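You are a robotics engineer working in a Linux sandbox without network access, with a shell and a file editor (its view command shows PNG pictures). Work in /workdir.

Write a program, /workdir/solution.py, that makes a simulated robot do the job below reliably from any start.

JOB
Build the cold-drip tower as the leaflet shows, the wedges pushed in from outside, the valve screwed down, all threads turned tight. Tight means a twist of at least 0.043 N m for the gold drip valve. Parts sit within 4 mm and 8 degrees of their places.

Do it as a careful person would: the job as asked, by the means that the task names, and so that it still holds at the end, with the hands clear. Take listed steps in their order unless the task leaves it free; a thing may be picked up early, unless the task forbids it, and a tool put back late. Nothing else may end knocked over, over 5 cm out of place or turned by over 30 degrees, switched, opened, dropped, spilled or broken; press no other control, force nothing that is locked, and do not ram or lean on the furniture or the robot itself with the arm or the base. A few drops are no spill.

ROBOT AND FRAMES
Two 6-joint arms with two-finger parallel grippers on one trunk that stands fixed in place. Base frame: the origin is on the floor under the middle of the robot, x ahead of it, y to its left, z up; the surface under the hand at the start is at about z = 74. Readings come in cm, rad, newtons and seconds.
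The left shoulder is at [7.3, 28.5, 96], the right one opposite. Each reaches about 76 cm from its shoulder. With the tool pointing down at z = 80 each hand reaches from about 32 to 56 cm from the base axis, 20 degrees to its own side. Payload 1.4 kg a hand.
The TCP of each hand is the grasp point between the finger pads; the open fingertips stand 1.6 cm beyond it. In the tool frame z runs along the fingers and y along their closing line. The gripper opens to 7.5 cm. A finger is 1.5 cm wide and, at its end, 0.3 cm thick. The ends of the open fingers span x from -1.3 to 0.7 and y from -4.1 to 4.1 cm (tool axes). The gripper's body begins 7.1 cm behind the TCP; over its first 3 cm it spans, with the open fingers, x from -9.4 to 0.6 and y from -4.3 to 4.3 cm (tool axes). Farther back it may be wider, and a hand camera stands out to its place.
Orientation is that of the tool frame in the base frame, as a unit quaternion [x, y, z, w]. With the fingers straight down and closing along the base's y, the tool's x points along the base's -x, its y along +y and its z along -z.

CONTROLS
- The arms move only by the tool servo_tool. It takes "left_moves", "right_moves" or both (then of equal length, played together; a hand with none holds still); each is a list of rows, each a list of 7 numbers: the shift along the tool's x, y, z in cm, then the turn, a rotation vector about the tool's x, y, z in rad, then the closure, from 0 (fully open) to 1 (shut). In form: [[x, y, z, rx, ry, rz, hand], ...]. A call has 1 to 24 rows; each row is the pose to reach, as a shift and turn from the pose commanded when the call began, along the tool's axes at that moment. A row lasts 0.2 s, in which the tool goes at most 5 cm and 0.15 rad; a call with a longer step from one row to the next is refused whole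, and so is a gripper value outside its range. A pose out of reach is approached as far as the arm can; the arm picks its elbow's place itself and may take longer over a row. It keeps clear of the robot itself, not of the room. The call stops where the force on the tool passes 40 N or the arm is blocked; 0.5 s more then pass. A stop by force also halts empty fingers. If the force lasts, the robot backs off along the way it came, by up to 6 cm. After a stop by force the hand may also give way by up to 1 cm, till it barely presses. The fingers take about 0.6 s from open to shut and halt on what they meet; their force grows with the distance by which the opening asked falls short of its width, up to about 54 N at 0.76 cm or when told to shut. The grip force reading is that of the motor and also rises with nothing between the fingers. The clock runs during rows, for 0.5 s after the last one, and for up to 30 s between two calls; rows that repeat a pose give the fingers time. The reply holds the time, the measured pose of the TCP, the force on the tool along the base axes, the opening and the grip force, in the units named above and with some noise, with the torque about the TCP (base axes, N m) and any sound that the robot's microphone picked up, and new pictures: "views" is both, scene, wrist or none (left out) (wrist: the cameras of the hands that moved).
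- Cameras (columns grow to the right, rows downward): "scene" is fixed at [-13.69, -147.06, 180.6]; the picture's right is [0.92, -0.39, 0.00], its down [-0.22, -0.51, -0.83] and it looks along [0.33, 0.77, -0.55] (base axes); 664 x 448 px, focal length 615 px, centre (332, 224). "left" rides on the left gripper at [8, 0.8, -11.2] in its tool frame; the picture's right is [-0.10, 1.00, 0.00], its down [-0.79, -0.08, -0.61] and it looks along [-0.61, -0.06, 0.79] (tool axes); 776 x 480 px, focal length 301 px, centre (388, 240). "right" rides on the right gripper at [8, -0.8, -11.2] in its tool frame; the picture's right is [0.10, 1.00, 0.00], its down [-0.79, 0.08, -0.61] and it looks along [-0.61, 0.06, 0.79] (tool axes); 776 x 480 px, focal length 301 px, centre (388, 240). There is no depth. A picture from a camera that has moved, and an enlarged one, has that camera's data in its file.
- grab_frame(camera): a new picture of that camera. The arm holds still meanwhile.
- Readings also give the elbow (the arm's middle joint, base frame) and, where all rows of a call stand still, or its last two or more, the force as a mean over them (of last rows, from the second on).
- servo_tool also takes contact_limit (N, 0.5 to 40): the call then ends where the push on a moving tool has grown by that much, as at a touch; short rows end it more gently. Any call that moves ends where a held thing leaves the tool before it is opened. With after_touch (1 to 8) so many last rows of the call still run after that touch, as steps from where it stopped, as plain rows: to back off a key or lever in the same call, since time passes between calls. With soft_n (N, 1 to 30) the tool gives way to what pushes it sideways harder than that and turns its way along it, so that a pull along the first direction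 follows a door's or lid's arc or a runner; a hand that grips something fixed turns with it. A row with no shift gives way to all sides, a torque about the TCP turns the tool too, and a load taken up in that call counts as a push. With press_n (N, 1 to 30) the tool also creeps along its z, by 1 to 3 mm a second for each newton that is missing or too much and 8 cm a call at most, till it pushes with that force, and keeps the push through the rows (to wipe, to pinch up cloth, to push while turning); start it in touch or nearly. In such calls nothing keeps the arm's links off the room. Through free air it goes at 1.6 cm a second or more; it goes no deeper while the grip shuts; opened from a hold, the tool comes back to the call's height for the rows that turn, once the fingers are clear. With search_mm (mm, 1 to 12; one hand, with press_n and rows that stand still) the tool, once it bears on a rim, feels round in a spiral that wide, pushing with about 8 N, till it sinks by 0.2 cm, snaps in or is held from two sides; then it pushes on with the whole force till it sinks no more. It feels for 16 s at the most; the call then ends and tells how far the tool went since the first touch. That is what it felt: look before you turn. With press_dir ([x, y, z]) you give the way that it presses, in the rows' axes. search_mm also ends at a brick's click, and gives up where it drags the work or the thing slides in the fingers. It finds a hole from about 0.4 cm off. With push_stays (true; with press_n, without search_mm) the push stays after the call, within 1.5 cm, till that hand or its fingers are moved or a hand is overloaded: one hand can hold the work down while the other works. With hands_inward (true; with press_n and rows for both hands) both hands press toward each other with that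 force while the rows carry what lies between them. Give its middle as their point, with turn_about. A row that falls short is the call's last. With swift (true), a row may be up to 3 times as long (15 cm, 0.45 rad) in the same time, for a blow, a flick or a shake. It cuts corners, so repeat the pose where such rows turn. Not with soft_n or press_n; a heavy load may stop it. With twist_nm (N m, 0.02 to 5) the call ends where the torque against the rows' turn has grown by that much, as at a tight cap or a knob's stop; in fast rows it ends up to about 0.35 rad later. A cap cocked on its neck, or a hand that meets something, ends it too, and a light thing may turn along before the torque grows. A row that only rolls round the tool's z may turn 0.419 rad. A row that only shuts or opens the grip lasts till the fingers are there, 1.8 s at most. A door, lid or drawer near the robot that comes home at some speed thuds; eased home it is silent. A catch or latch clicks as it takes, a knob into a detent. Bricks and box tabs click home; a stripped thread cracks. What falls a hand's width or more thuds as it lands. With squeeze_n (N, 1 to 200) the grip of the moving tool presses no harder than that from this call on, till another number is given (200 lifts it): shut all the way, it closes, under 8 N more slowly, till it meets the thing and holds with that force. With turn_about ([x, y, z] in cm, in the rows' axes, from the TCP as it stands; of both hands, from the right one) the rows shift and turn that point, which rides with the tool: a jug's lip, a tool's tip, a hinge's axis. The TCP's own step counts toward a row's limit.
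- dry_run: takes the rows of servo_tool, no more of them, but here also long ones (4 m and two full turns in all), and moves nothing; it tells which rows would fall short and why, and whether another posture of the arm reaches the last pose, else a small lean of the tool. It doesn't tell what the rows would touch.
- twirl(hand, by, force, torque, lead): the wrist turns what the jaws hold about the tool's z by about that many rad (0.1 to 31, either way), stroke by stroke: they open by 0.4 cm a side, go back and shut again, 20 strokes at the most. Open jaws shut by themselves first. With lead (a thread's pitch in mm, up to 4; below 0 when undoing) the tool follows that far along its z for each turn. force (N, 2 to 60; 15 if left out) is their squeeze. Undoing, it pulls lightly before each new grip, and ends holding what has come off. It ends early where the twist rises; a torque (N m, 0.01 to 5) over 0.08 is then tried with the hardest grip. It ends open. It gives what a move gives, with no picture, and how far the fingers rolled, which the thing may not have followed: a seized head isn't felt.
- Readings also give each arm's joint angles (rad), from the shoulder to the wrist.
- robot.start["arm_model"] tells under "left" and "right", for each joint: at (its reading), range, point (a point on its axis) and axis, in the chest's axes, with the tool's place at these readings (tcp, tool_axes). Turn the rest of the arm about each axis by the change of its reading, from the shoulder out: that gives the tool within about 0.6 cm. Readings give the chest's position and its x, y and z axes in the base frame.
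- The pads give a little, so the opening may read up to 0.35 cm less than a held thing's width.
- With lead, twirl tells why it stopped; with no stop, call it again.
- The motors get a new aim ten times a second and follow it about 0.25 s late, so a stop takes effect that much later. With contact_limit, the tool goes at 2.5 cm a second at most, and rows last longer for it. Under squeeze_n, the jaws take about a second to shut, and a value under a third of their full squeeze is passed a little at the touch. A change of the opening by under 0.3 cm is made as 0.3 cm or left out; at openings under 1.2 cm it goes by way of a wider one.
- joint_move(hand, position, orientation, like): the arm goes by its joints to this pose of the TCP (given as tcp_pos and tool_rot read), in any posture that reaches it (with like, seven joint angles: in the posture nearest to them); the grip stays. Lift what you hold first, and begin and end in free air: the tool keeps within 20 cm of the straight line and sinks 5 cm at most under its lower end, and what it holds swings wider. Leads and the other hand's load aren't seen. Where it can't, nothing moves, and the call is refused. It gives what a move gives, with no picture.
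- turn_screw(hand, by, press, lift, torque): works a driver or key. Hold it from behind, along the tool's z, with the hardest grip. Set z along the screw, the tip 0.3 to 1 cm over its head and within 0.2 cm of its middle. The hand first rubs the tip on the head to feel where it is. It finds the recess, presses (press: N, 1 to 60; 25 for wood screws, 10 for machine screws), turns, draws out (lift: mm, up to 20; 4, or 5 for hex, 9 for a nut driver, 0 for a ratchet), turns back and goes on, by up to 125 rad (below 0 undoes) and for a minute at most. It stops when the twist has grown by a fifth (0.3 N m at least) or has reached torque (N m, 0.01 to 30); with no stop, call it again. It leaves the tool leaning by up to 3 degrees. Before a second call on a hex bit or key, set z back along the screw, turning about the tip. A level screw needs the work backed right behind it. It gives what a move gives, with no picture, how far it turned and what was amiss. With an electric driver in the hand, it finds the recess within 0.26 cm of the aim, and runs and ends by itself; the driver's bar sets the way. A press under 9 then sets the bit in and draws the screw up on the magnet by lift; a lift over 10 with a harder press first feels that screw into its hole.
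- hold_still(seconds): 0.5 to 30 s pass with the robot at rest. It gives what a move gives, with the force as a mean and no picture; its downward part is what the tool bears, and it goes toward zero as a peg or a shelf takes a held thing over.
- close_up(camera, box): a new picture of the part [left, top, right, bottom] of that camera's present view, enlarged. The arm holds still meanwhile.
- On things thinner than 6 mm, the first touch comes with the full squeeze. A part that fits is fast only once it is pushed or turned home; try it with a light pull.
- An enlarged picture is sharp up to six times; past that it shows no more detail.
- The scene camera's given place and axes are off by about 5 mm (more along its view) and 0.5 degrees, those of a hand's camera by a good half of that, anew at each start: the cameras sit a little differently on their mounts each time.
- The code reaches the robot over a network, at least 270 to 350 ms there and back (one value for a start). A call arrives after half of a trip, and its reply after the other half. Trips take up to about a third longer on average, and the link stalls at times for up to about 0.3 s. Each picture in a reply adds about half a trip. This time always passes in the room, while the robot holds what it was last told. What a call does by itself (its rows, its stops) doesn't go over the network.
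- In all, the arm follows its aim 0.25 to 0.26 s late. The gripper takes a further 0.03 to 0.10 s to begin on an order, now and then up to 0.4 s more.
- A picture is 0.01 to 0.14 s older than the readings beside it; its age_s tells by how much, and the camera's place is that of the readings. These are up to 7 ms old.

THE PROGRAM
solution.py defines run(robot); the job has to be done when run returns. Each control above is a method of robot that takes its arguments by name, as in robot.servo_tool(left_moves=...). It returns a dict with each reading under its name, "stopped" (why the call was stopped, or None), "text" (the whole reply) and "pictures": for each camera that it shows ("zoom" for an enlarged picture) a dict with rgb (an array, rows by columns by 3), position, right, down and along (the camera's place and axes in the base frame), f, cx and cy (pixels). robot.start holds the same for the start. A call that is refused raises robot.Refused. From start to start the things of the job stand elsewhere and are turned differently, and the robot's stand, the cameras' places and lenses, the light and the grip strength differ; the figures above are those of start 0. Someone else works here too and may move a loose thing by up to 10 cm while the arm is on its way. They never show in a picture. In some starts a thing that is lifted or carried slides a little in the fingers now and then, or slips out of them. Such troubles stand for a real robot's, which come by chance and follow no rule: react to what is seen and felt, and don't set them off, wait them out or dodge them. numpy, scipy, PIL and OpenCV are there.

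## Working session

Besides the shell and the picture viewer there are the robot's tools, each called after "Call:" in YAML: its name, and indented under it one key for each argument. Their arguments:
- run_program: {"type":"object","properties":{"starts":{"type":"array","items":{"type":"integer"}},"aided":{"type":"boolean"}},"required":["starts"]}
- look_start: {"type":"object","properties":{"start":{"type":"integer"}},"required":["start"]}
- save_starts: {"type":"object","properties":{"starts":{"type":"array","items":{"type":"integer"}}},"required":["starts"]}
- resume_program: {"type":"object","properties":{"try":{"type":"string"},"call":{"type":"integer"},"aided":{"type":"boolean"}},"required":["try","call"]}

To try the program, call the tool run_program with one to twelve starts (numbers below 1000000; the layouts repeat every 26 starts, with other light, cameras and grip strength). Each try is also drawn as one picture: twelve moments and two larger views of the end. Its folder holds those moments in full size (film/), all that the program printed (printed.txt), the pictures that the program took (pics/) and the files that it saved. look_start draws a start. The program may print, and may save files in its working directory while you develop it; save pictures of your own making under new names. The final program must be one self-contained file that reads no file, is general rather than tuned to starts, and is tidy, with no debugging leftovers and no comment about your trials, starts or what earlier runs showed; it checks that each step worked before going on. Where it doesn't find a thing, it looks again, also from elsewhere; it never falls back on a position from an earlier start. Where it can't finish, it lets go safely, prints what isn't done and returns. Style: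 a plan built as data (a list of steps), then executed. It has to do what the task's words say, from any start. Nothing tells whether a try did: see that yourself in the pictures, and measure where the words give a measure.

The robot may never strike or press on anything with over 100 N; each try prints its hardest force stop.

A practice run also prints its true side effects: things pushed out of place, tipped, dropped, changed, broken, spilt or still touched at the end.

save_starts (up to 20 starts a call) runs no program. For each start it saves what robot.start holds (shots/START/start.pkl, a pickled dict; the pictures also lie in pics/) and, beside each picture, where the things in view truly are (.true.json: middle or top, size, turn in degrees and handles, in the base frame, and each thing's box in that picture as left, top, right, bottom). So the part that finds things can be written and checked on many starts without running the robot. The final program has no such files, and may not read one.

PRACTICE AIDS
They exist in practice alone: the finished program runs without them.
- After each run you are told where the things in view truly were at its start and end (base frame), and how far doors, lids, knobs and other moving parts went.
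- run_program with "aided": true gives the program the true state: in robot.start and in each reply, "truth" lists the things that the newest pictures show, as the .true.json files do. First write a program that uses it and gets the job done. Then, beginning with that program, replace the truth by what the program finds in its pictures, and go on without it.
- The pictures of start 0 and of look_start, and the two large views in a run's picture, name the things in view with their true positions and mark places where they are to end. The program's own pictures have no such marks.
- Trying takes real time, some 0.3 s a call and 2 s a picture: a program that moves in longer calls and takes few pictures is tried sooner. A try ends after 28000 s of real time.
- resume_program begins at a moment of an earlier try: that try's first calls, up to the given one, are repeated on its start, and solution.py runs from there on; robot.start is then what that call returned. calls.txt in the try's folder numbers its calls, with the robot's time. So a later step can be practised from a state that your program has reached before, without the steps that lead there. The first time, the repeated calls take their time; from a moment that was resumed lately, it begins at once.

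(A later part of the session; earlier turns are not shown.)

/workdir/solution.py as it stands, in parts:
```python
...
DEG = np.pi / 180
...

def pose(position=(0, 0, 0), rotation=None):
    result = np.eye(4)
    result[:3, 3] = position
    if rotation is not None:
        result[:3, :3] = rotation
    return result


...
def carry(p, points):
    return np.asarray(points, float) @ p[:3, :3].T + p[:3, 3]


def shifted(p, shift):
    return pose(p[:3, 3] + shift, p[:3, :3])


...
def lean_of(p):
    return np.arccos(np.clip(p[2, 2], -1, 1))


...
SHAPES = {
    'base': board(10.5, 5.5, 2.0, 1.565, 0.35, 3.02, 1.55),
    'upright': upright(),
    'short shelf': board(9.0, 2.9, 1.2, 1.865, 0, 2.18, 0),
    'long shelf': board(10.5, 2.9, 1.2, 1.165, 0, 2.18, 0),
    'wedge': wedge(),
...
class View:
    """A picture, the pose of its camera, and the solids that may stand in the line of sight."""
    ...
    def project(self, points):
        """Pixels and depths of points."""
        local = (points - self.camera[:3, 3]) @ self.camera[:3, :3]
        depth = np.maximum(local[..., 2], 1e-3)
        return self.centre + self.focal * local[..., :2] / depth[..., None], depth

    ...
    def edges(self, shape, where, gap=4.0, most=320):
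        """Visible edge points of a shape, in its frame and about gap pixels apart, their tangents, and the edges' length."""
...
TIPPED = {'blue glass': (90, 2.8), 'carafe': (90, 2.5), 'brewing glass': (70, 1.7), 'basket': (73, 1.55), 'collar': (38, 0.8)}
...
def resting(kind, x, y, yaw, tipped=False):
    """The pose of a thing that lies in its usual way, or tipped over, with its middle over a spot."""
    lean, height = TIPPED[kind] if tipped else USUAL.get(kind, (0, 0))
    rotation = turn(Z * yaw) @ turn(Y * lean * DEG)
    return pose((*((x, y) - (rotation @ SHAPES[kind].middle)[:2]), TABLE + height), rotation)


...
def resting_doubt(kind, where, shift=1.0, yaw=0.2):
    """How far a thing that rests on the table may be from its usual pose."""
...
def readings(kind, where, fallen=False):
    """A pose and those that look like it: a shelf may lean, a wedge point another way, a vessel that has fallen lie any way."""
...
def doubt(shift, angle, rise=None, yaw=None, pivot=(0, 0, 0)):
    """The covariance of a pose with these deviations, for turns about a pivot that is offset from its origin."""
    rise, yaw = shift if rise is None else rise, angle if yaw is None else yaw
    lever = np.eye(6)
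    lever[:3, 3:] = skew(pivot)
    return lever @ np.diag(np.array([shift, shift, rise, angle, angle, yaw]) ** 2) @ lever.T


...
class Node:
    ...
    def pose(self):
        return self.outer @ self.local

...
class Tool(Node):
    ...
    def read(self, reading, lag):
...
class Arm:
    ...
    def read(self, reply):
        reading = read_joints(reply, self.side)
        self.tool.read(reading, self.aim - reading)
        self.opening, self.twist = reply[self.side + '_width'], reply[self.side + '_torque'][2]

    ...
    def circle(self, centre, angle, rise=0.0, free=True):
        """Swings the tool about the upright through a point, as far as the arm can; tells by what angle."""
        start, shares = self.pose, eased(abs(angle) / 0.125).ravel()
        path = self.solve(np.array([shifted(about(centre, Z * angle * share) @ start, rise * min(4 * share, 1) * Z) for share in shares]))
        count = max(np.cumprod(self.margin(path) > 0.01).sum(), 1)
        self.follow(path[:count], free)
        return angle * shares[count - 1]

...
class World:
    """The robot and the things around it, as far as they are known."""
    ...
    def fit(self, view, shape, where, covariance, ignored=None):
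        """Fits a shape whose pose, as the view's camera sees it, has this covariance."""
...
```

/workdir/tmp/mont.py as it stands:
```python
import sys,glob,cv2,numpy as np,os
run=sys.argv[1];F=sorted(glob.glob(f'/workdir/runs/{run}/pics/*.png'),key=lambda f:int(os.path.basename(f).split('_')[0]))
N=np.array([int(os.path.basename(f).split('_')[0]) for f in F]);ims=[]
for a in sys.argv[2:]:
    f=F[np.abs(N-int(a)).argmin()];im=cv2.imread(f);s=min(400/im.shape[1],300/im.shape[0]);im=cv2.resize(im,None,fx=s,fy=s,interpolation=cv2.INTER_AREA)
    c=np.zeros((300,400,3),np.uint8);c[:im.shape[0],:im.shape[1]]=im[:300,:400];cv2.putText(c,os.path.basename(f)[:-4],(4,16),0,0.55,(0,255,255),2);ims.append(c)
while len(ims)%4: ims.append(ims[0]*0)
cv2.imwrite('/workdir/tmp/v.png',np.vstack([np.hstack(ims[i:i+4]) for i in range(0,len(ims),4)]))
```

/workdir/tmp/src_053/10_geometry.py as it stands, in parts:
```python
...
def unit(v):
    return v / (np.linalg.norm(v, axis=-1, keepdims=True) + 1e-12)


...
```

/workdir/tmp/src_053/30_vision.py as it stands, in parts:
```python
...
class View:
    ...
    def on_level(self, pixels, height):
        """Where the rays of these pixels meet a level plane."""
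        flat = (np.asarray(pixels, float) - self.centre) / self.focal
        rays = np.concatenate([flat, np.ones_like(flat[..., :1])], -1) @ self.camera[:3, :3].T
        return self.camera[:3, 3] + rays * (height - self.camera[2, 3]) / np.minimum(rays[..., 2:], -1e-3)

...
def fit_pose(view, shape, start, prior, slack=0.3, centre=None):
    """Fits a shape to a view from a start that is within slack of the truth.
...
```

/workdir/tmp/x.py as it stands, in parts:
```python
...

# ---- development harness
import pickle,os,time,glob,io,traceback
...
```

```bash
cd /workdir && cat > tmp/pv.py <<'E'
import json,sys,glob,os
exec(open('/workdir/solution.py').read().split('# ---- development harness')[0])
def pv(run,n):
    f=glob.glob(f'/workdir/runs/{run}/pics/{n:03d}_*.png')[0];j=json.load(open(f[:-4]+'.json'));j['rgb']=cv2.imread(f)[:,:,::-1].copy()
    R=np.array([j['right'],j['down'],j['along']]).T;u,_,vt=np.linalg.svd(R)
    v=View(j,pose(np.array(j['position']),u@vt));v.source=type('S',(),{'pose':v.camera})();return v
class W: things=[];fallen=set(TIPPED);fit=World.fit
def draw(v,shape,where,im=None,col=(0,255,0)):
    im=v.rgb[:,:,::-1].copy() if im is None else im
    for p in v.project(carry(where,v.edges(shape,where)[0]))[0]: cv2.circle(im,tuple(int(x) for x in p),1,col,-1)
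    return im
def tile(ims,n=3,w=520):
    ims=[cv2.resize(i,(w,int(w*0.62)),interpolation=cv2.INTER_AREA) for i in ims]
    while len(ims)%n: ims.append(ims[0]*0)
    cv2.imwrite('/workdir/tmp/v.png',np.vstack([np.hstack(ims[i:i+n]) for i in range(0,len(ims),n)]))
E
cat > tmp/q71.py <<'E'
exec(open('/workdir/tmp/pv.py').read())
k='blue glass';S=SHAPES[k];w=W();ims=[]
for n in (1118,1122,1128,1131,1158,1192):
    v=pv('053_start108',n)
    F=[w.fit(v,S,s,doubt(1.0,0.06,1.0,0.15,s[:3,:3]@S.middle))[0] for s in [resting(k,60.2,-15.5,y*DEG,True) for y in(-45,-30,-15)]]
    f=max(F,key=lambda f:f.support)
    v.source.pose=shifted(v.source.pose,(76.8-carry(f.pose,S.middle)[2])*Z);p=shifted(f.pose,(76.8-carry(f.pose,S.middle)[2])*Z)
    G=[w.fit(v,S,s,resting_doubt(k,s,0.2,0.05))[0] for s in readings(k,p,True)]
    print(n,'%.2f'%f.support,carry(f.pose,S.middle).round(1),round(lean_of(f.pose)/DEG),[(round(g.support,2),round(g.length)) for g in G])
    ims.append(draw(v,S,G[0].pose))
tile(ims)
E
time python3 tmp/q71.py | sed 's/np.float64//g'
```

```text
1118 0.26 [ 60.3 -15.8  76.9] 90 [((0.25), 56), ((0.21), 78), ((0.42), 48), ((0.2), 65), ((0.18), 78), ((0.2), 78), ((0.16), 78), ((0.21), 50), ((0.18), 61), ((0.24), 69), ((0.23), 79), ((0.24), 79), ((0.17), 79), ((0.35), 50)]
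1122 0.27 [ 60.5 -14.8  76.8] 90 [((0.25), 76), ((0.18), 78), ((0.2), 54), ((0.17), 66), ((0.18), 78), ((0.18), 79), ((0.19), 77), ((0.18), 67), ((0.2), 71), ((0.22), 79), ((0.23), 79), ((0.25), 79), ((0.26), 74), ((0.18), 56)]
1128 0.27 [ 62.1 -15.2  77.5] 90 [((0.23), 53), ((0.25), 78), ((0.23), 56), ((0.23), 64), ((0.17), 78), ((0.2), 78), ((0.17), 64), ((0.47), 57), ((0.49), 57), ((0.35), 57), ((0.24), 78), ((0.23), 79), ((0.22), 76), ((0.27), 68)]
1131 0.27 [ 61.9 -16.1  76.7] 91 [((0.2), 57), ((0.19), 78), ((0.25), 55), ((0.26), 67), ((0.18), 78), ((0.21), 80), ((0.2), 69), ((0.39), 63), ((0.33), 63), ((0.46), 60), ((0.2), 78), ((0.24), 78), ((0.22), 76), ((0.26), 55)]
1158 0.25 [ 61.8 -17.8  77.6] 83 [((0.25), 51), ((0.17), 77), ((0.22), 46), ((0.21), 77), ((0.22), 79), ((0.22), 80), ((0.2), 72), ((0.19), 60), ((0.22), 48), ((0.17), 57), ((0.18), 79), ((0.18), 79), ((0.13), 73), ((0.19), 51)]
1192 0.27 [ 61.9 -16.   76.8] 92 [((0.27), 55), ((0.19), 79), ((0.28), 51), ((0.26), 69), ((0.23), 78), ((0.2), 79), ((0.22), 68), ((0.38), 65), ((0.34), 59), ((0.45), 55), ((0.19), 79), ((0.2), 79), ((0.18), 65), ((0.27), 51)]
real	0m9.021s
user	0m9.052s
sys	0m0.113s
```

View /workdir/tmp/v.png

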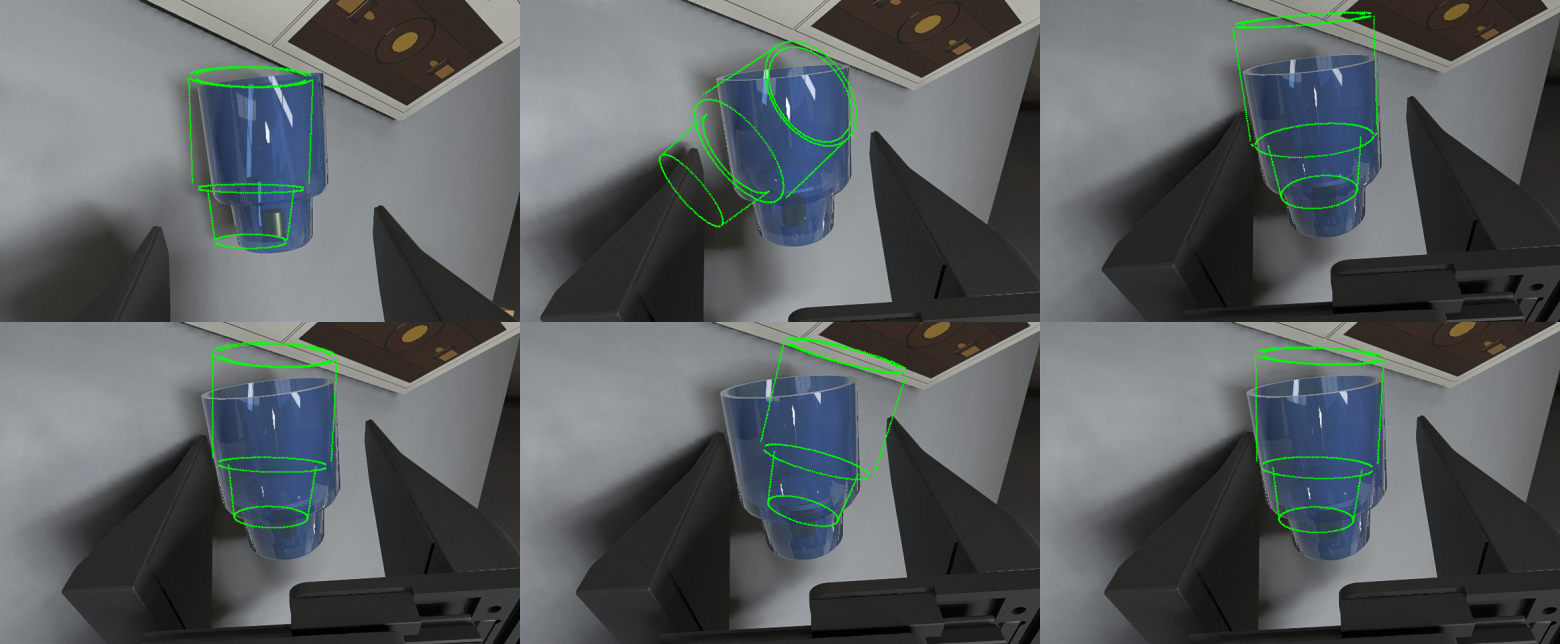

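```bash
cd /workdir && cat > tmp/q71.py <<'E'
exec(open('/workdir/tmp/pv.py').read())
k='blue glass';S=SHAPES[k];w=W();ims=[]
for n in (1118,1122,1128,1131,1158,1192):
    v=pv('053_start108',n);r=v.rgb.astype(int);px=np.argwhere(r[...,2]-r[...,0]>35).mean(0)[::-1];c=v.on_level(px,76.8)
    F=[w.fit(v,S,s,doubt(0.5,0.06,0.5,0.1,s[:3,:3]@S.middle))[0] for s in [shifted(resting(k,*c[:2],y*DEG,True),d*unit(c-v.camera[:3,3])) for y in(-45,-30,-15,0) for d in (-1.5,0,1.5)]]
    f=max(F,key=lambda f:f.support)
    v.source.pose=shifted(v.source.pose,(76.8-carry(f.pose,S.middle)[2])*Z);p=shifted(f.pose,(76.8-carry(f.pose,S.middle)[2])*Z)
    G=[w.fit(v,S,s,resting_doubt(k,s,0.2,0.05))[0] for s in readings(k,p,True)]
    print(n,'%.2f'%f.support,carry(f.pose,S.middle).round(1),round(lean_of(f.pose)/DEG),' '.join('%d/%d'%(100*g.support,g.length) for g in G))
    ims.append(draw(v,S,max(G[1:],key=lambda f:f.support).pose,draw(v,S,G[0].pose),(0,0,255)))
tile(ims)
E
time python3 tmp/q71.py; grep -n -A4 "^def yaw_of\|^def lean_of" src/10_geometry.py
```

```text
1118 0.28 [ 60.5 -16.6  76.3] 90 57/47 17/77 59/46 18/70 20/77 22/77 20/71 17/49 27/59 23/69 17/78 23/78 16/78 45/50
1122 0.34 [ 60.8 -17.1  76.6] 92 55/53 14/78 41/56 24/64 22/77 20/78 23/65 21/57 28/52 28/72 21/78 18/77 23/69 54/51
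1128 0.32 [ 61.9 -16.2  76.8] 83 34/54 21/77 21/60 22/66 19/77 18/79 21/72 48/58 32/63 48/56 18/78 20/78 23/78 22/56
1131 0.31 [ 62.1 -15.9  76.8] 83 32/53 20/78 23/52 25/64 21/77 20/78 20/72 43/61 37/62 45/57 20/77 22/79 21/76 24/57
1158 0.31 [ 61.8 -16.2  76.9] 84 32/54 19/78 26/51 23/70 22/77 18/79 27/50 43/58 40/57 51/56 20/78 20/78 19/76 24/55
1192 0.32 [ 62.1 -16.   76.9] 84 33/55 19/79 25/51 22/68 22/78 18/78 22/68 42/57 33/62 49/56 19/78 17/78 12/58 26/54
93:def yaw_of(p):
94-    return np.arctan2(p[1, 0], p[0, 0])
95-
96-
97:def lean_of(p):
98-    return np.arccos(np.clip(p[2, 2], -1, 1))
99-
100-
101-def wrap(angle, period=2 * np.pi):
real	0m15.042s
user	0m15.110s
sys	0m0.100s
```

View /workdir/tmp/v.png

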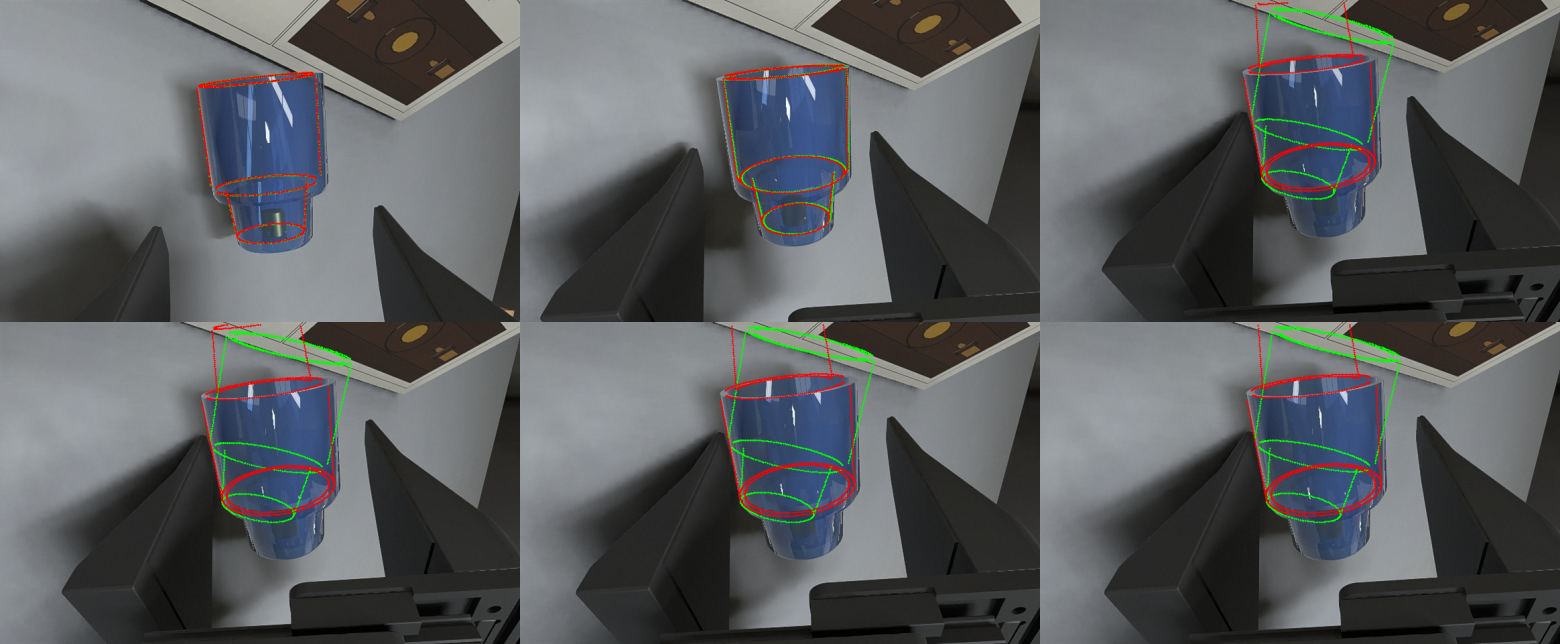

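```bash
cd /workdir && sed -n '/^def fit_pose/,$p' src/30_vision.py | grep -v "^$" | sed '/^def edge_maps/,/return view.levels/d'; cat > tmp/q72.py <<'E'
exec(open('/workdir/tmp/pv.py').read())
k='blue glass';S=SHAPES[k];w=W();ims=[]
for n in (1118,1122,1131):
    v=pv('053_start108',n);r=v.rgb.astype(int);px=np.argwhere(r[...,2]-r[...,0]>35).mean(0)[::-1];c=v.on_level(px,76.8)
    F=[fit_pose(v,S,s,np.linalg.inv(doubt(0.6,0.08,0.6,0.1,s[:3,:3]@S.middle)),0.35) for s in [shifted(resting(k,*c[:2],-22*DEG,True),d*unit(c-v.camera[:3,3])+e*X) for e in(0,-.6,-1.2) for d in (-3,-2,-1,0)]]
    f=max(F,key=lambda f:f.support)
    print(n,'%.2f'%f.support,round(f.length),carry(f.pose,S.middle).round(1),round(lean_of(f.pose)/DEG),v.camera[:3,3],v.focal)
    v.source.pose=shifted(v.source.pose,(76.8-carry(f.pose,S.middle)[2])*Z);p=shifted(f.pose,(76.8-carry(f.pose,S.middle)[2])*Z)
    G=[w.fit(v,S,s,resting_doubt(k,s,0.2,0.05))[0] for s in readings(k,p,True)]
    print('   ',' '.join('%d/%d'%(100*g.support,g.length) for g in G))
    print('    search from truth',['%.2f'%w.fit(v,S,p,l**2*doubt(0.12,0.012,pivot=p[:3,:3]@S.middle))[0].support for l in (1,1.5,4,9)])
    ims.append(draw(v,S,p))
tile(ims)
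E
time python3 tmp/q72.py
```

```text
def fit_pose(view, shape, start, prior, slack=0.3, centre=None):
    """Fits a shape to a view from a start that is within slack of the truth.
    prior is the information about the pose, which holds around centre (the start if left out)."""
    where, centre, prior = start, start if centre is None else centre, block_diag(prior, np.eye(3))
    pixels_per_cm = view.focal / np.linalg.norm(carry(start, shape.middle) - view.camera[:3, 3])
    spread = max(slack * pixels_per_cm, 2.0)
    for spread in np.geomspace(spread, 1.3, 3 + int(2 * np.log2(spread / 1.3))):
        scale = 2 ** int(np.clip(np.log2(spread / 2.5), 0, 3))
        points, tangents, length = view.edges(shape, where, gap=max(4.0, 2.0 * scale))
        if len(points) < 10:
            return Fit(start, np.zeros((6, 6)), 0.0, 0.0, 0.0)
        pixels, normal, slope = view.normals(shape, where, points, tangents)
        offset, strength = nearest_edges(view.steps(pixels, normal, int(2 * spread / scale) + 1, scale), spread / scale)
        offset, step = offset * scale, np.zeros(9)
        trust = np.minimum(strength / 3, 1) * min(1.0, 25 / len(points)) / ((0.35 * spread) ** 2 + (0.025 * pixels_per_cm) ** 2)
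        spots, apart = pixels + normal * offset[:, None], length / len(points)
        trust *= ~rivals(spots, normal, points, tangents, apart * pixels_per_cm, 1.2 * scale)
        away = np.pad(difference(centre, where), (0, 3))
        for width in (1.5, 0.8, 0.5, 0.5):
            weight = trust / (1 + ((offset - slope @ step) / (width * spread)) ** 2) ** 2
            information = slope.T @ (slope * weight[:, None])
            step = np.linalg.solve(information + prior, slope.T @ (weight * offset) + prior @ away)
        where = nudged(where, step[:6])
    found = (np.abs(offset - slope @ step) < max(1.0, 0.035 * pixels_per_cm)) & (strength > max(1.0, 3 * view.grain))
    spots = np.where(found[:, None], spots, pixels)
    weight = 1 / (cdist(spots, spots) <= 0.55 * apart * pixels_per_cm).sum(1)
    share = (len(points) >= 20) * length / view.whole_length(shape, where)
    return Fit(where, size_aside(information), weight @ found / weight.sum(), weight.sum() * apart, share)
def match(view, shape, where, shifts, scale):
    """How well the shape's edges meet the picture's, for each shift of its pose."""
    points, tangents, _ = view.edges(shape, where, gap=3.0 * scale, most=90)
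    if len(points) < 10:
        return np.zeros(len(shifts))
    normal = view.normals(shape, where, points, tangents)[1]
    bins = np.round(np.arctan2(normal[:, 1], normal[:, 0]) * 8 / np.pi).astype(int) % 8
    maps = edge_maps(view, scale)
    index = view.project(carry(where, points)[None] + shifts[:, None])[0] / scale + 0.5
    columns, rows = (np.clip(index[..., i], 0, maps.shape[2 - i] - 1).astype(int) for i in (0, 1))
    inside = (index > 0).all(2) & (index < maps.shape[:0:-1]).all(2)
    return np.where(inside, maps[bins, rows, columns], 50).mean(1) / 255
def search(view, shape, start, prior, reach, yaws=(0.0,), tries=2):
    """Looks for a shape within reach of a start pose, across the line of sight, and fits it."""
    ray = carry(start, shape.middle) - view.camera[:3, 3]
    pixel = np.linalg.norm(ray) / view.focal
    scale = 2 ** int(np.clip(np.log2(reach / pixel / 7), 0, np.clip(np.log2(shape.radius / pixel / 12), 0, 3)))
    sideways = unit(cross(ray, Z) + 1e-3 * X)
    onward = cross(Z, sideways) / max(abs(unit(ray)[2]), 0.4) if abs(unit(ray)[2]) > 0.3 else unit(cross(sideways, ray))
    grid = np.arange(-int(reach / pixel / scale), int(reach / pixel / scale) + 1, max(1, int(reach / pixel / scale / 14))) * pixel * scale
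    shifts = (grid[:, None, None] * sideways + grid[None, :, None] * onward).reshape(-1, 3)
    starts = [about(carry(start, shape.middle), Z * yaw) @ start for yaw in yaws]
    scores = np.array([match(view, shape, s, shifts, scale) for s in starts])
    fits = []
    for _ in range(tries):
        i, j = np.unravel_index(scores.argmax(), scores.shape)
        fits.append(fit_pose(view, shape, shifted(starts[i], shifts[j]), prior, 2.0 * pixel * scale, start))
        scores[max(i - 1, 0):i + 2, np.linalg.norm(shifts - shifts[j], axis=1) < 3 * pixel * scale] = 0
    return max(fits, key=lambda f: f.support)
1118 0.24 75 [ 60.5 -16.8  76.8] 93 [57.04 -1.69 92.89] 649.7
    22/67 19/77 56/49 24/66 19/77 17/79 23/70 20/49 26/58 26/69 18/78 22/78 19/77 38/48
    search from truth ['0.24', '0.23', '0.20', '0.20']
1122 0.24 67 [ 59.6 -14.9  79.1] 91 [60.33 -4.49 89.04] 528.9
    25/61 15/78 23/48 22/78 18/79 15/68 17/71 13/59 15/76 20/80 20/76 23/78 23/63 22/52
    search from truth ['0.24', '0.24', '0.24', '0.22']
1131 0.25 65 [ 60.7 -14.8  79.1] 89 [61.64 -5.42 88.25] 487.4
    24/55 15/78 28/53 15/77 17/77 16/78 19/55 19/60 22/75 22/79 14/79 17/79 27/55 30/55
    search from truth ['0.24', '0.25', '0.24', '0.21']
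real	0m6.138s
user	0m6.237s
sys	0m0.076s
```

View /workdir/tmp/v.png

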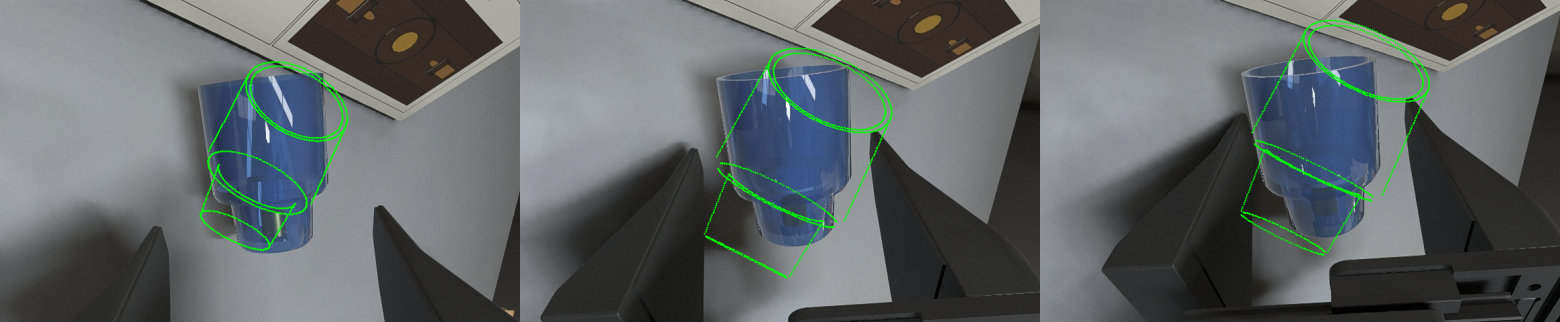

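```bash
cd /workdir && sed -i 's/-22\*DEG/12*DEG/' tmp/q72.py && python3 tmp/q72.py
```

```text
1118 0.44 49 [ 60.3 -16.2  77.6] 88 [57.04 -1.69 92.89] 649.7
    71/46 19/78 71/45 23/63 17/77 16/77 20/71 21/53 26/57 23/67 22/78 22/78 20/77 69/46
    search from truth ['0.52', '0.70', '0.71', '0.72']
1122 0.57 47 [ 60.2 -16.5  77.4] 95 [60.33 -4.49 89.04] 528.9
    58/47 14/77 62/52 27/69 19/77 20/79 22/63 25/65 25/69 20/74 24/77 21/77 28/72 52/50
    search from truth ['0.58', '0.58', '0.59', '0.39']
1131 0.47 49 [ 60.3 -16.8  76.9] 95 [61.64 -5.42 88.25] 487.4
    44/50 15/78 55/58 27/72 20/78 20/79 19/68 22/62 19/65 15/79 18/78 19/78 21/58 25/52
    search from truth ['0.49', '0.45', '0.51', '0.19']
```

View /workdir/tmp/v.png

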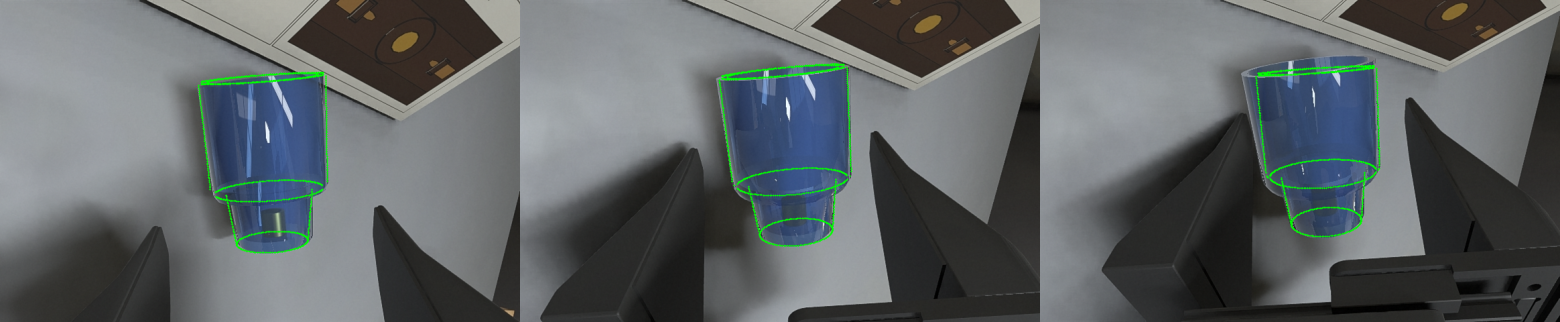

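```bash
cd /workdir && cat > tmp/q72.py <<'E'
exec(open('/workdir/tmp/pv.py').read())
k='blue glass';S=SHAPES[k];w=W();ims=[]
for n in (1118,1122,1131):
  v=pv('053_start108',n);r=v.rgb.astype(int);px=np.argwhere(r[...,2]-r[...,0]>35).mean(0)[::-1];c=v.on_level(px,76.8);best=[]
  for TIPPED[k] in ((70,1.7),(80,2.2),(90,2.8)):
    F=[w.fit(v,S,s,doubt(0.4,0.06,0.4,0.1,s[:3,:3]@S.middle))[0] for s in [shifted(resting(k,*c[:2],14*DEG,True),d*unit(c-v.camera[:3,3])-0.5*X) for d in (-2,-1,0)]]
    F=[fit_pose(v,S,f.pose,np.linalg.inv(doubt(0.4,0.06,0.4,0.1,f.pose[:3,:3]@S.middle)),0.15) for f in F]
    f=max(F,key=lambda f:f.support);best.append(f)
    print(n,TIPPED[k],'%.2f'%f.support,round(f.length),carry(f.pose,S.middle).round(1),round(lean_of(f.pose)/DEG))
  ims.append(draw(v,S,max(best,key=lambda f:f.support).pose))
tile(ims)
E
time python3 tmp/q72.py; cp tmp/v.png tmp/v1.png; grep -c . runs/053_start111/calls.txt; awk '$2>640 && $2<660 || $2>1900 && $2<1905 || $2>2700 && $2<2705' runs/053_start111/calls.txt | awk '{printf "%s:%d ", $1,$2}'; grep hold_still runs/053_start111/calls.txt | tr '\n' ';'; python3 tmp/mont.py 053_start111 520 540 560 580 600 620 640 660 800 820 1000 1020
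```

```text
1118 (70, 1.7) 0.38 47 [ 60.4 -15.5  78.3] 67
1118 (80, 2.2) 0.61 48 [ 60.3 -16.2  77.5] 86
1118 (90, 2.8) 0.71 47 [ 60.3 -16.2  77.5] 89
1122 (70, 1.7) 0.46 48 [ 60.8 -15.7  78.2] 71
1122 (80, 2.2) 0.31 48 [ 61.  -15.6  78.4] 80
1122 (90, 2.8) 0.64 52 [ 60.4 -16.9  76.6] 90
1131 (70, 1.7) 0.42 49 [ 61.2 -15.1  78.4] 74
1131 (80, 2.2) 0.32 51 [ 61.6 -15.5  77.7] 79
1131 (90, 2.8) 0.68 57 [ 60.4 -16.   77.4] 90
4427
427:641 428:644 429:645 430:649 431:653 432:656 433:657 434:657 435:658 436:659 437:659 1337:1901 1338:1901 1339:1902 1340:1904 1813:2702 1418 2050.7 s hold_still;1557 2236.0 s hold_still;
real	0m4.336s
user	0m4.423s
sys	0m0.092s
```

View /workdir/tmp/v1.png

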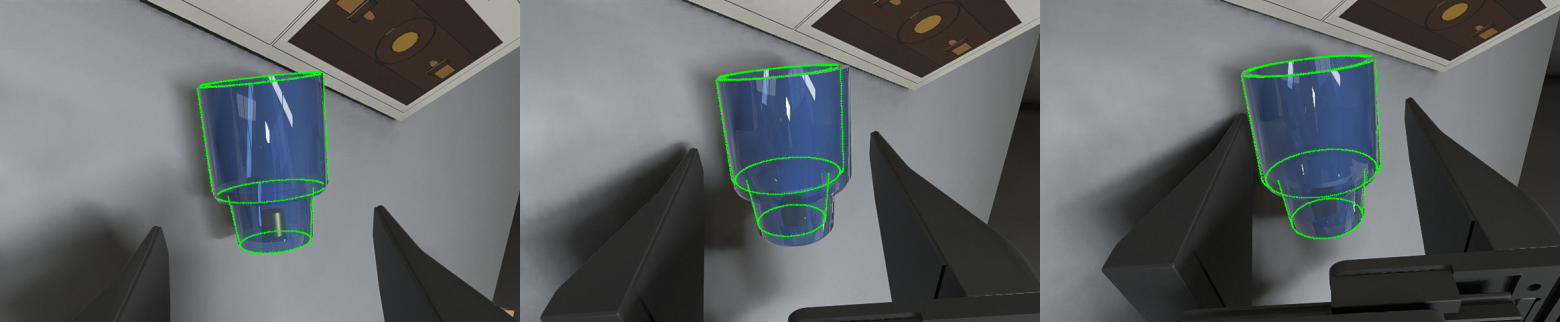

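View /workdir/tmp/v.png

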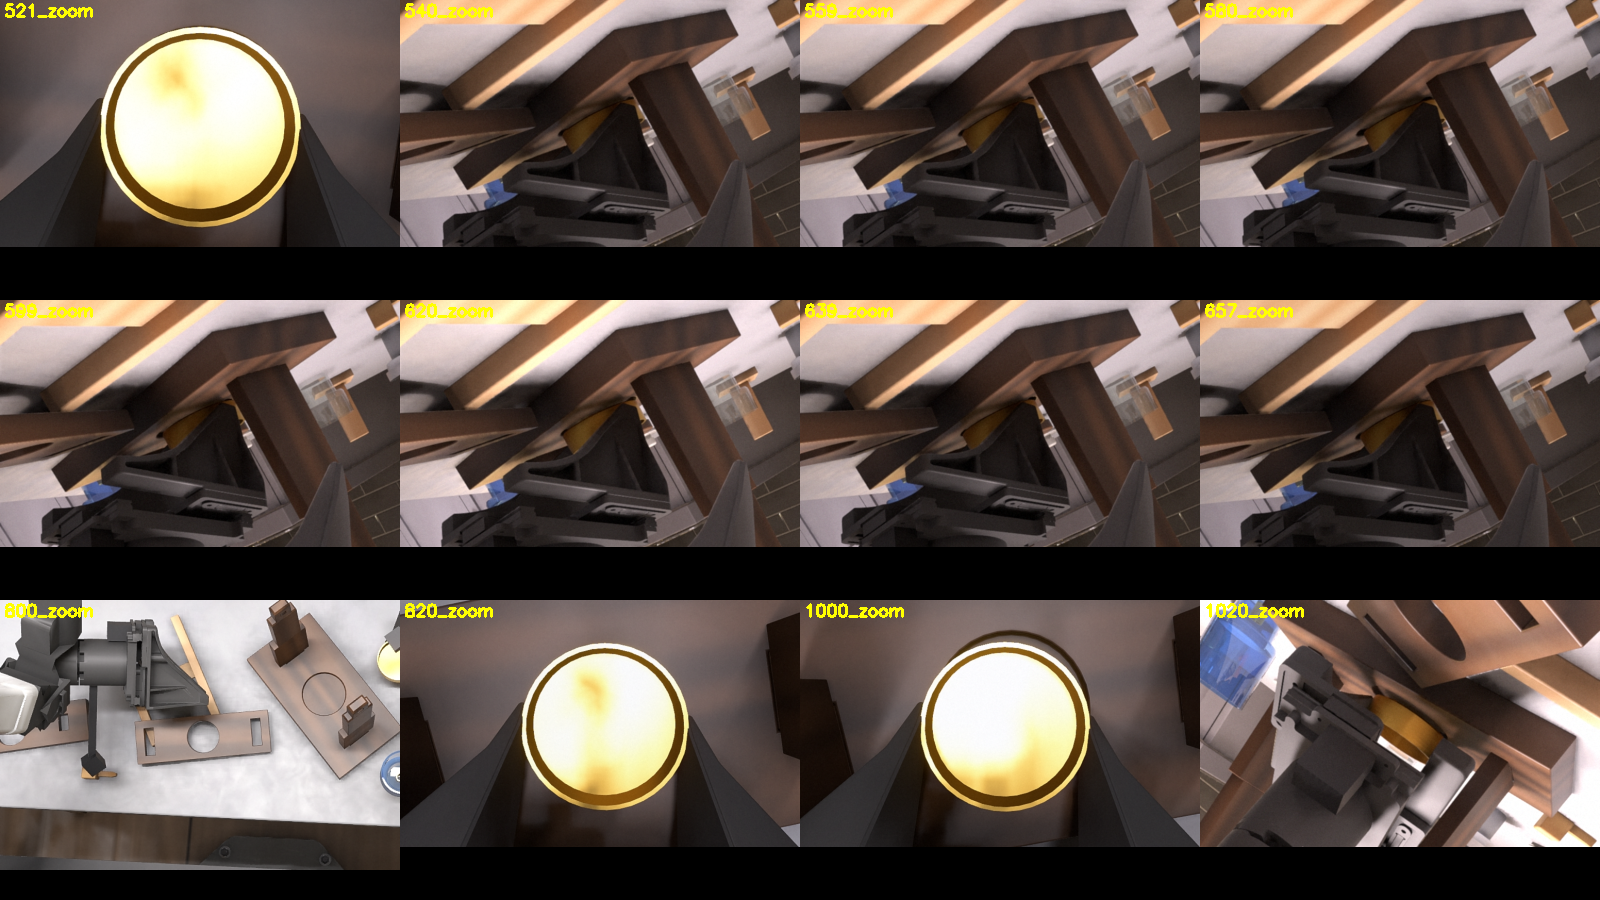

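```bash
cd /workdir && grep -h "does not go into" runs/0[345]*/log.txt | awk '{print $5,$6}' | sort | uniq -c; for r in 043_start24 043_start50 045_start21; do echo == $r; grep -E "DRAG|dragged|PICK (short|long)|TROUBLE" runs/$r/log.txt | cut -c1-170; done; sed -n '/^TOO_COSTLY/p' src/*.py; sed -n '1,48p;99,188p' src/52_grasps.py | grep -v "^$"
```

```text
      7 base does
      1 blue glass
      1 collar does
      3 long shelf
      3 short shelf
      1 spreader does
      6 upright does
      2 valve does
      1 wedge does
== 043_start24
 180  223.2 DRAG short shelf left [19.43 32.93 75.46] tool z [-0.31  0.14 -0.94] shift [3.57 0.96 0.  ]
 201  260.6   dragged to [21.93 34.2  75.44] 80.58
 209  329.0 TROUBLE the lid has been moved
 408  604.0 TROUBLE the base is not where it was
 450  666.3 TROUBLE the base has slipped
 774 1211.2 PICK short shelf left cost 7.49 tilt 15 [21.97 34.36 75.45]
 811 1284.7 PICK short shelf left cost 4.72 tilt 4 [51.97  5.9  74.71]
1062 1665.6 PICK long shelf left cost 0.57 tilt 30 [29.55 29.69 75.78]
== 043_start50
 206  252.9 DRAG short shelf left [20.37 32.48 75.48] tool z [-0.37  0.18 -0.91] shift [3.57 0.96 0.  ]
 234  310.5   dragged to [22.78 33.97 75.47] 80.67
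 285  453.8 TROUBLE the stand has been moved
 398  608.9 TROUBLE the brewing glass has been moved
 796 1218.1 TROUBLE the fingers do not get to the collar
 846 1297.8 PICK short shelf left cost 7.12 tilt 15 [22.82 34.06 75.4 ]
 883 1377.8 PICK short shelf left cost 4.75 tilt 4 [52.12  3.03 74.74]
1179 1825.4 PICK long shelf left cost 0.58 tilt 30 [30.4  29.04 75.77]
== 045_start21
 208  299.8 TROUBLE the fingers do not get to the base
 553  910.1 PICK short shelf left cost 6.28 tilt 24 [21.94 30.99 75.47]
 590  990.1 PICK short shelf right cost 5.35 tilt 4 [24.91  3.12 74.67]
 872 1423.1 PICK long shelf right cost 0.41 tilt 45 [35.09 24.12 75.79]
1014 1664.4 TROUBLE the wedge does not sit in its place
TOO_COSTLY = 7.0
# ---------------------------------------------------------------- ways to hold the parts, and their seats
Grasp = namedtuple('Grasp', 'tool width cost spare rough', defaults=(1.5, False))
Grasp.__doc__ = """The tool's pose in a part's frame, the part's width there, a penalty, and how much wider the fingers open.
A rough grasp may turn the part, and only serves to bring it to a better spot."""
PAD = np.array([0.1, 0, 1.0])
TILTS, BACK_TILTS, LEVEL_TILTS = (-15, 0, 10, 20, 30, 38, 45, 50), (-42, -28), (-105, -85, -62, 75, 90, 105)
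STANDOFF, HOVER, KNOB_OPENING = 5.0, 1.2, 5.0
def pinch(point, heading, tilt, width, cost=0.0):
    axes = tool_axes(heading * DEG, tilt * DEG)
    return Grasp(pose(point - axes @ PAD, axes), width, cost)
def pinches(lowest, width, tilts=BACK_TILTS + TILTS, x=0.0, headings=(0,), cost=0.0):
    """Grasps whose fingertips come down to a height on the part; those that show it from aside are preferred."""
    return [pinch((x, 0, lowest + 0.6 * np.cos(tilt * DEG) + 0.55 * np.sin(abs(tilt) * DEG)), heading, tilt, width,
                  cost + abs(tilt - 25) / 100) for tilt in tilts for heading in headings]
def slot_pinches(lowest, width, tilts, x, cost=0.0):
    """Grasps along a board with one fingertip in a slot; a finger that leans on its slanted side is set off the middle."""
    return [grasp._replace(tool=grasp.tool @ pose(0.5 * (tilt <= 0) * X), spare=0.8)
            for tilt in tilts for grasp in pinches(lowest, width, [tilt], x, (90, -90), cost)]
def roughly(grasps):
    return [grasp._replace(rough=True) for grasp in grasps]
def long_pinches(lowest, width):
    """Grasps of a far vessel with the very tips of the fingers, as flat as the camera under them allows."""
    return [Grasp(flat_pose(0, 0, heading * DEG, 0) @ grasp.tool, width, 4 + 4 * short, rough=True) for short in (0.5, 0.9, 1.2)
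            for grasp in pinches(lowest, width, [51 + 4 * lowest - short], -short) for heading in (0, 5, 10)]
def flange_pinches(point, width):
    """Grasps of a far vessel by the near side of its flange, one finger over it and one under it."""
    return [Grasp(pinch(point, 0, tilt, width).tool @ about(PAD, roll * Z), width, 5 + abs(tilt - 76) / 5, rough=True)
            for tilt in (68, 76) for roll in (-np.pi / 2, np.pi / 2)]
END_PINCHES = roughly(pinches(0.3, 5.8, (-15, 0, 20, 40), x=8.2, cost=4.0) + pinches(0.3, 5.8, (-30, -15, 0, 20), x=4.0, cost=3.0)
                      + pinches(0.3, 5.8, (-42, -28, -14), cost=2.5) + slot_pinches(0.35, 4.42, (-12, 0), x=4.32, cost=4.0))
GRASPS = {
def turns_of(kind):
    """The turns about its own axis that leave a part as it was."""
    count = 24 if SHAPES[kind].round else KINDS[kind].turns
    return np.array([flat_pose(0, 0, 2 * np.pi * i / count, 0) for i in range(count)])
def opening_for(grasp, letting_go=False):
    return min(grasp.width + (0.8 if letting_go else grasp.spare), FULL_OPENING)
def backed(tools, distance):
    return tools @ pose(-distance * Z)
def blinded(arm, tools):
    """Whether the robot's deck hides the goal from a hand's camera on its way to these tool poses."""
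    goals = tools[..., :3, 3]
    rays = (backed(tools, 10.0) @ arm.camera.local)[..., :3, 3] - goals
    share = (DECK.high[2] - goals[..., 2]) / np.maximum(rays[..., 2], 0.1)
    return (share > 0) & (share < 1) & (goals[..., 0] + share * rays[..., 0] < DECK.high[0] + 0.8)
def strain_of(arm, tools, room, margin):
    """What tool poses cost for little room, little margin in the joints, a blocked view and likeness to poses that went wrong."""
    snags = sum(np.exp(-(((tools - snag)[..., :3, :] * (2, 2, 2, 0.15)) ** 2).sum((-1, -2))) for snag in arm.snags)
    return 6 * np.exp(-np.maximum(room, -1) / 0.35) + 4 * np.exp(-np.maximum(margin, -0.2) / 0.06) + 3 * snags + 12 * blinded(arm, tools)
def grasp_costs(arm, kind, grasps, stations, things, letting_go=False, exact=False):
    """What each grasp and turn costs for a part that passes some poses and is taken or left at the first of them.
    things maps obstacles to their poses."""
    tools = np.array(stations) @ (turns_of(kind) @ np.array([grasp.tool for grasp in grasps])[:, None])[:, :, None]
    joints = arm.solve(np.concatenate([tools, backed(tools[:, :, :1], STANDOFF / 2), backed(tools[:, :, :1], STANDOFF)], 2))
    margin, room = arm.margin(joints).min(2), np.full(tools.shape[:2], -1.0)
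    for i, grasp in enumerate(grasps):
        possible = margin[i] > -0.05
        if possible.any() and not (exact and grasp.rough):
            space = Space(arm, things, opening_for(grasp, letting_go))
            room[i, possible] = space.clearance(joints[i, possible], 2.5, wary=True).reshape(possible.sum(), -1).min(1)
    return strain_of(arm, tools[:, :, 0], room, margin) + [[grasp.cost / 2] for grasp in grasps]
def taking_costs(arm, thing, where, things):
    return grasp_costs(arm, thing.kind, GRASPS[thing.kind], [where, shifted(where, 3 * Z)], things)
def giving_costs(arm, seat, poses, things, grasps=None):
    stations = [seat_pose(seat, poses, out) for out in np.linspace(seat.short, seat.gates[0][0] + 0.5, 3)]
    stations.append(shifted(stations[-1], HOVER * Z))
    return grasp_costs(arm, seat.kind, grasps or GRASPS[seat.kind], stations, things, letting_go=True, exact=bool(seat.on))
def clamping_costs(arm, wedge, things):
    return grasp_costs(arm, 'wedge', CLAMPS, [wedge], things)[:, 0]
def best_stroke(arms, valve, things):
    """The cost, the arm, the grasp and the angle of the best way to turn the knob of a valve at a pose."""
    options, step = [], 10
    for arm, tilt in itertools.product(arms, (10, 20, 30, 40, 50, 60)):
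        grasps = pinches(7.45, 2.6, [tilt], headings=range(0, -480, -step))
        tools = valve @ np.array([grasp.tool for grasp in grasps])
        joints = arm.solve(np.array([tools, pose(0.8 * Z) @ tools, backed(tools, 3.0)]))
        margin = arm.margin(joints).min(0)
        fine = margin > 0.1
        if fine.any():
            fine[fine] = Space(arm, things, KNOB_OPENING).clearance(joints[0, fine]) > 1.5
        for first in range(360 // step):
            span = max(np.cumprod(fine[first:first + 13]).sum() - 1, 0) * step
            options.append((240 / (span + 10) + tilt / 60 - min(margin[first], 0.4), arm, grasps[first], span * DEG))
    return min(options, key=lambda option: option[0])
Move = namedtuple('Move', 'cost arm grasp turn')
TOO_COSTLY = 7.0
def bearable_cost(world):
    """What one end of a move may cost; a step that has failed a few times makes do with less room."""
    return 2 * TOO_COSTLY + 3 * max(world.attempt - 1, 0)
def best_move(arms, kind, taking, giving):
    """The best arm, grasp and turn to take a part with, from each arm's costs at the two ends."""
    totals = np.array([a.min(1) + b.min(1) for a, b in zip(taking, giving)])
    side, grasp = np.unravel_index(totals.argmin(), totals.shape)
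    return Move(totals.min(), arms[side], GRASPS[kind][grasp], turns_of(kind)[taking[side][grasp].argmin()])
```

```bash
cd /workdir && ls runs/053_start128/pics/*.png | sed 's/.*\///' | sort -n | awk -F_ '$1>95 && $1<330' | grep -v zoom | tr '\n' ' '; python3 - <<'E'
import cv2,numpy as np,glob
F=sorted(glob.glob('/workdir/runs/053_start128/film/*.png'));I=[cv2.imread(f) for f in F];print(I[0].shape)
c=[cv2.resize(I[i][70:250,90:330],None,fx=2,fy=2,interpolation=cv2.INTER_CUBIC) for i in (1,4,5,6,7,11)]
cv2.imwrite('/workdir/tmp/v.png',np.vstack([np.hstack(c[:3]),np.hstack(c[3:])]))
E
```

```text
100_right.png 115_left.png 135_right.png 148_left.png 160_right.png 171_left.png 183_right.png 194_left.png 199_right.png 204_left.png 213_right.png 224_left.png 236_right.png 247_left.png 270_left.png 296_left.png 303_left.png 310_scene.png 327_left.png (400, 640, 3)
```

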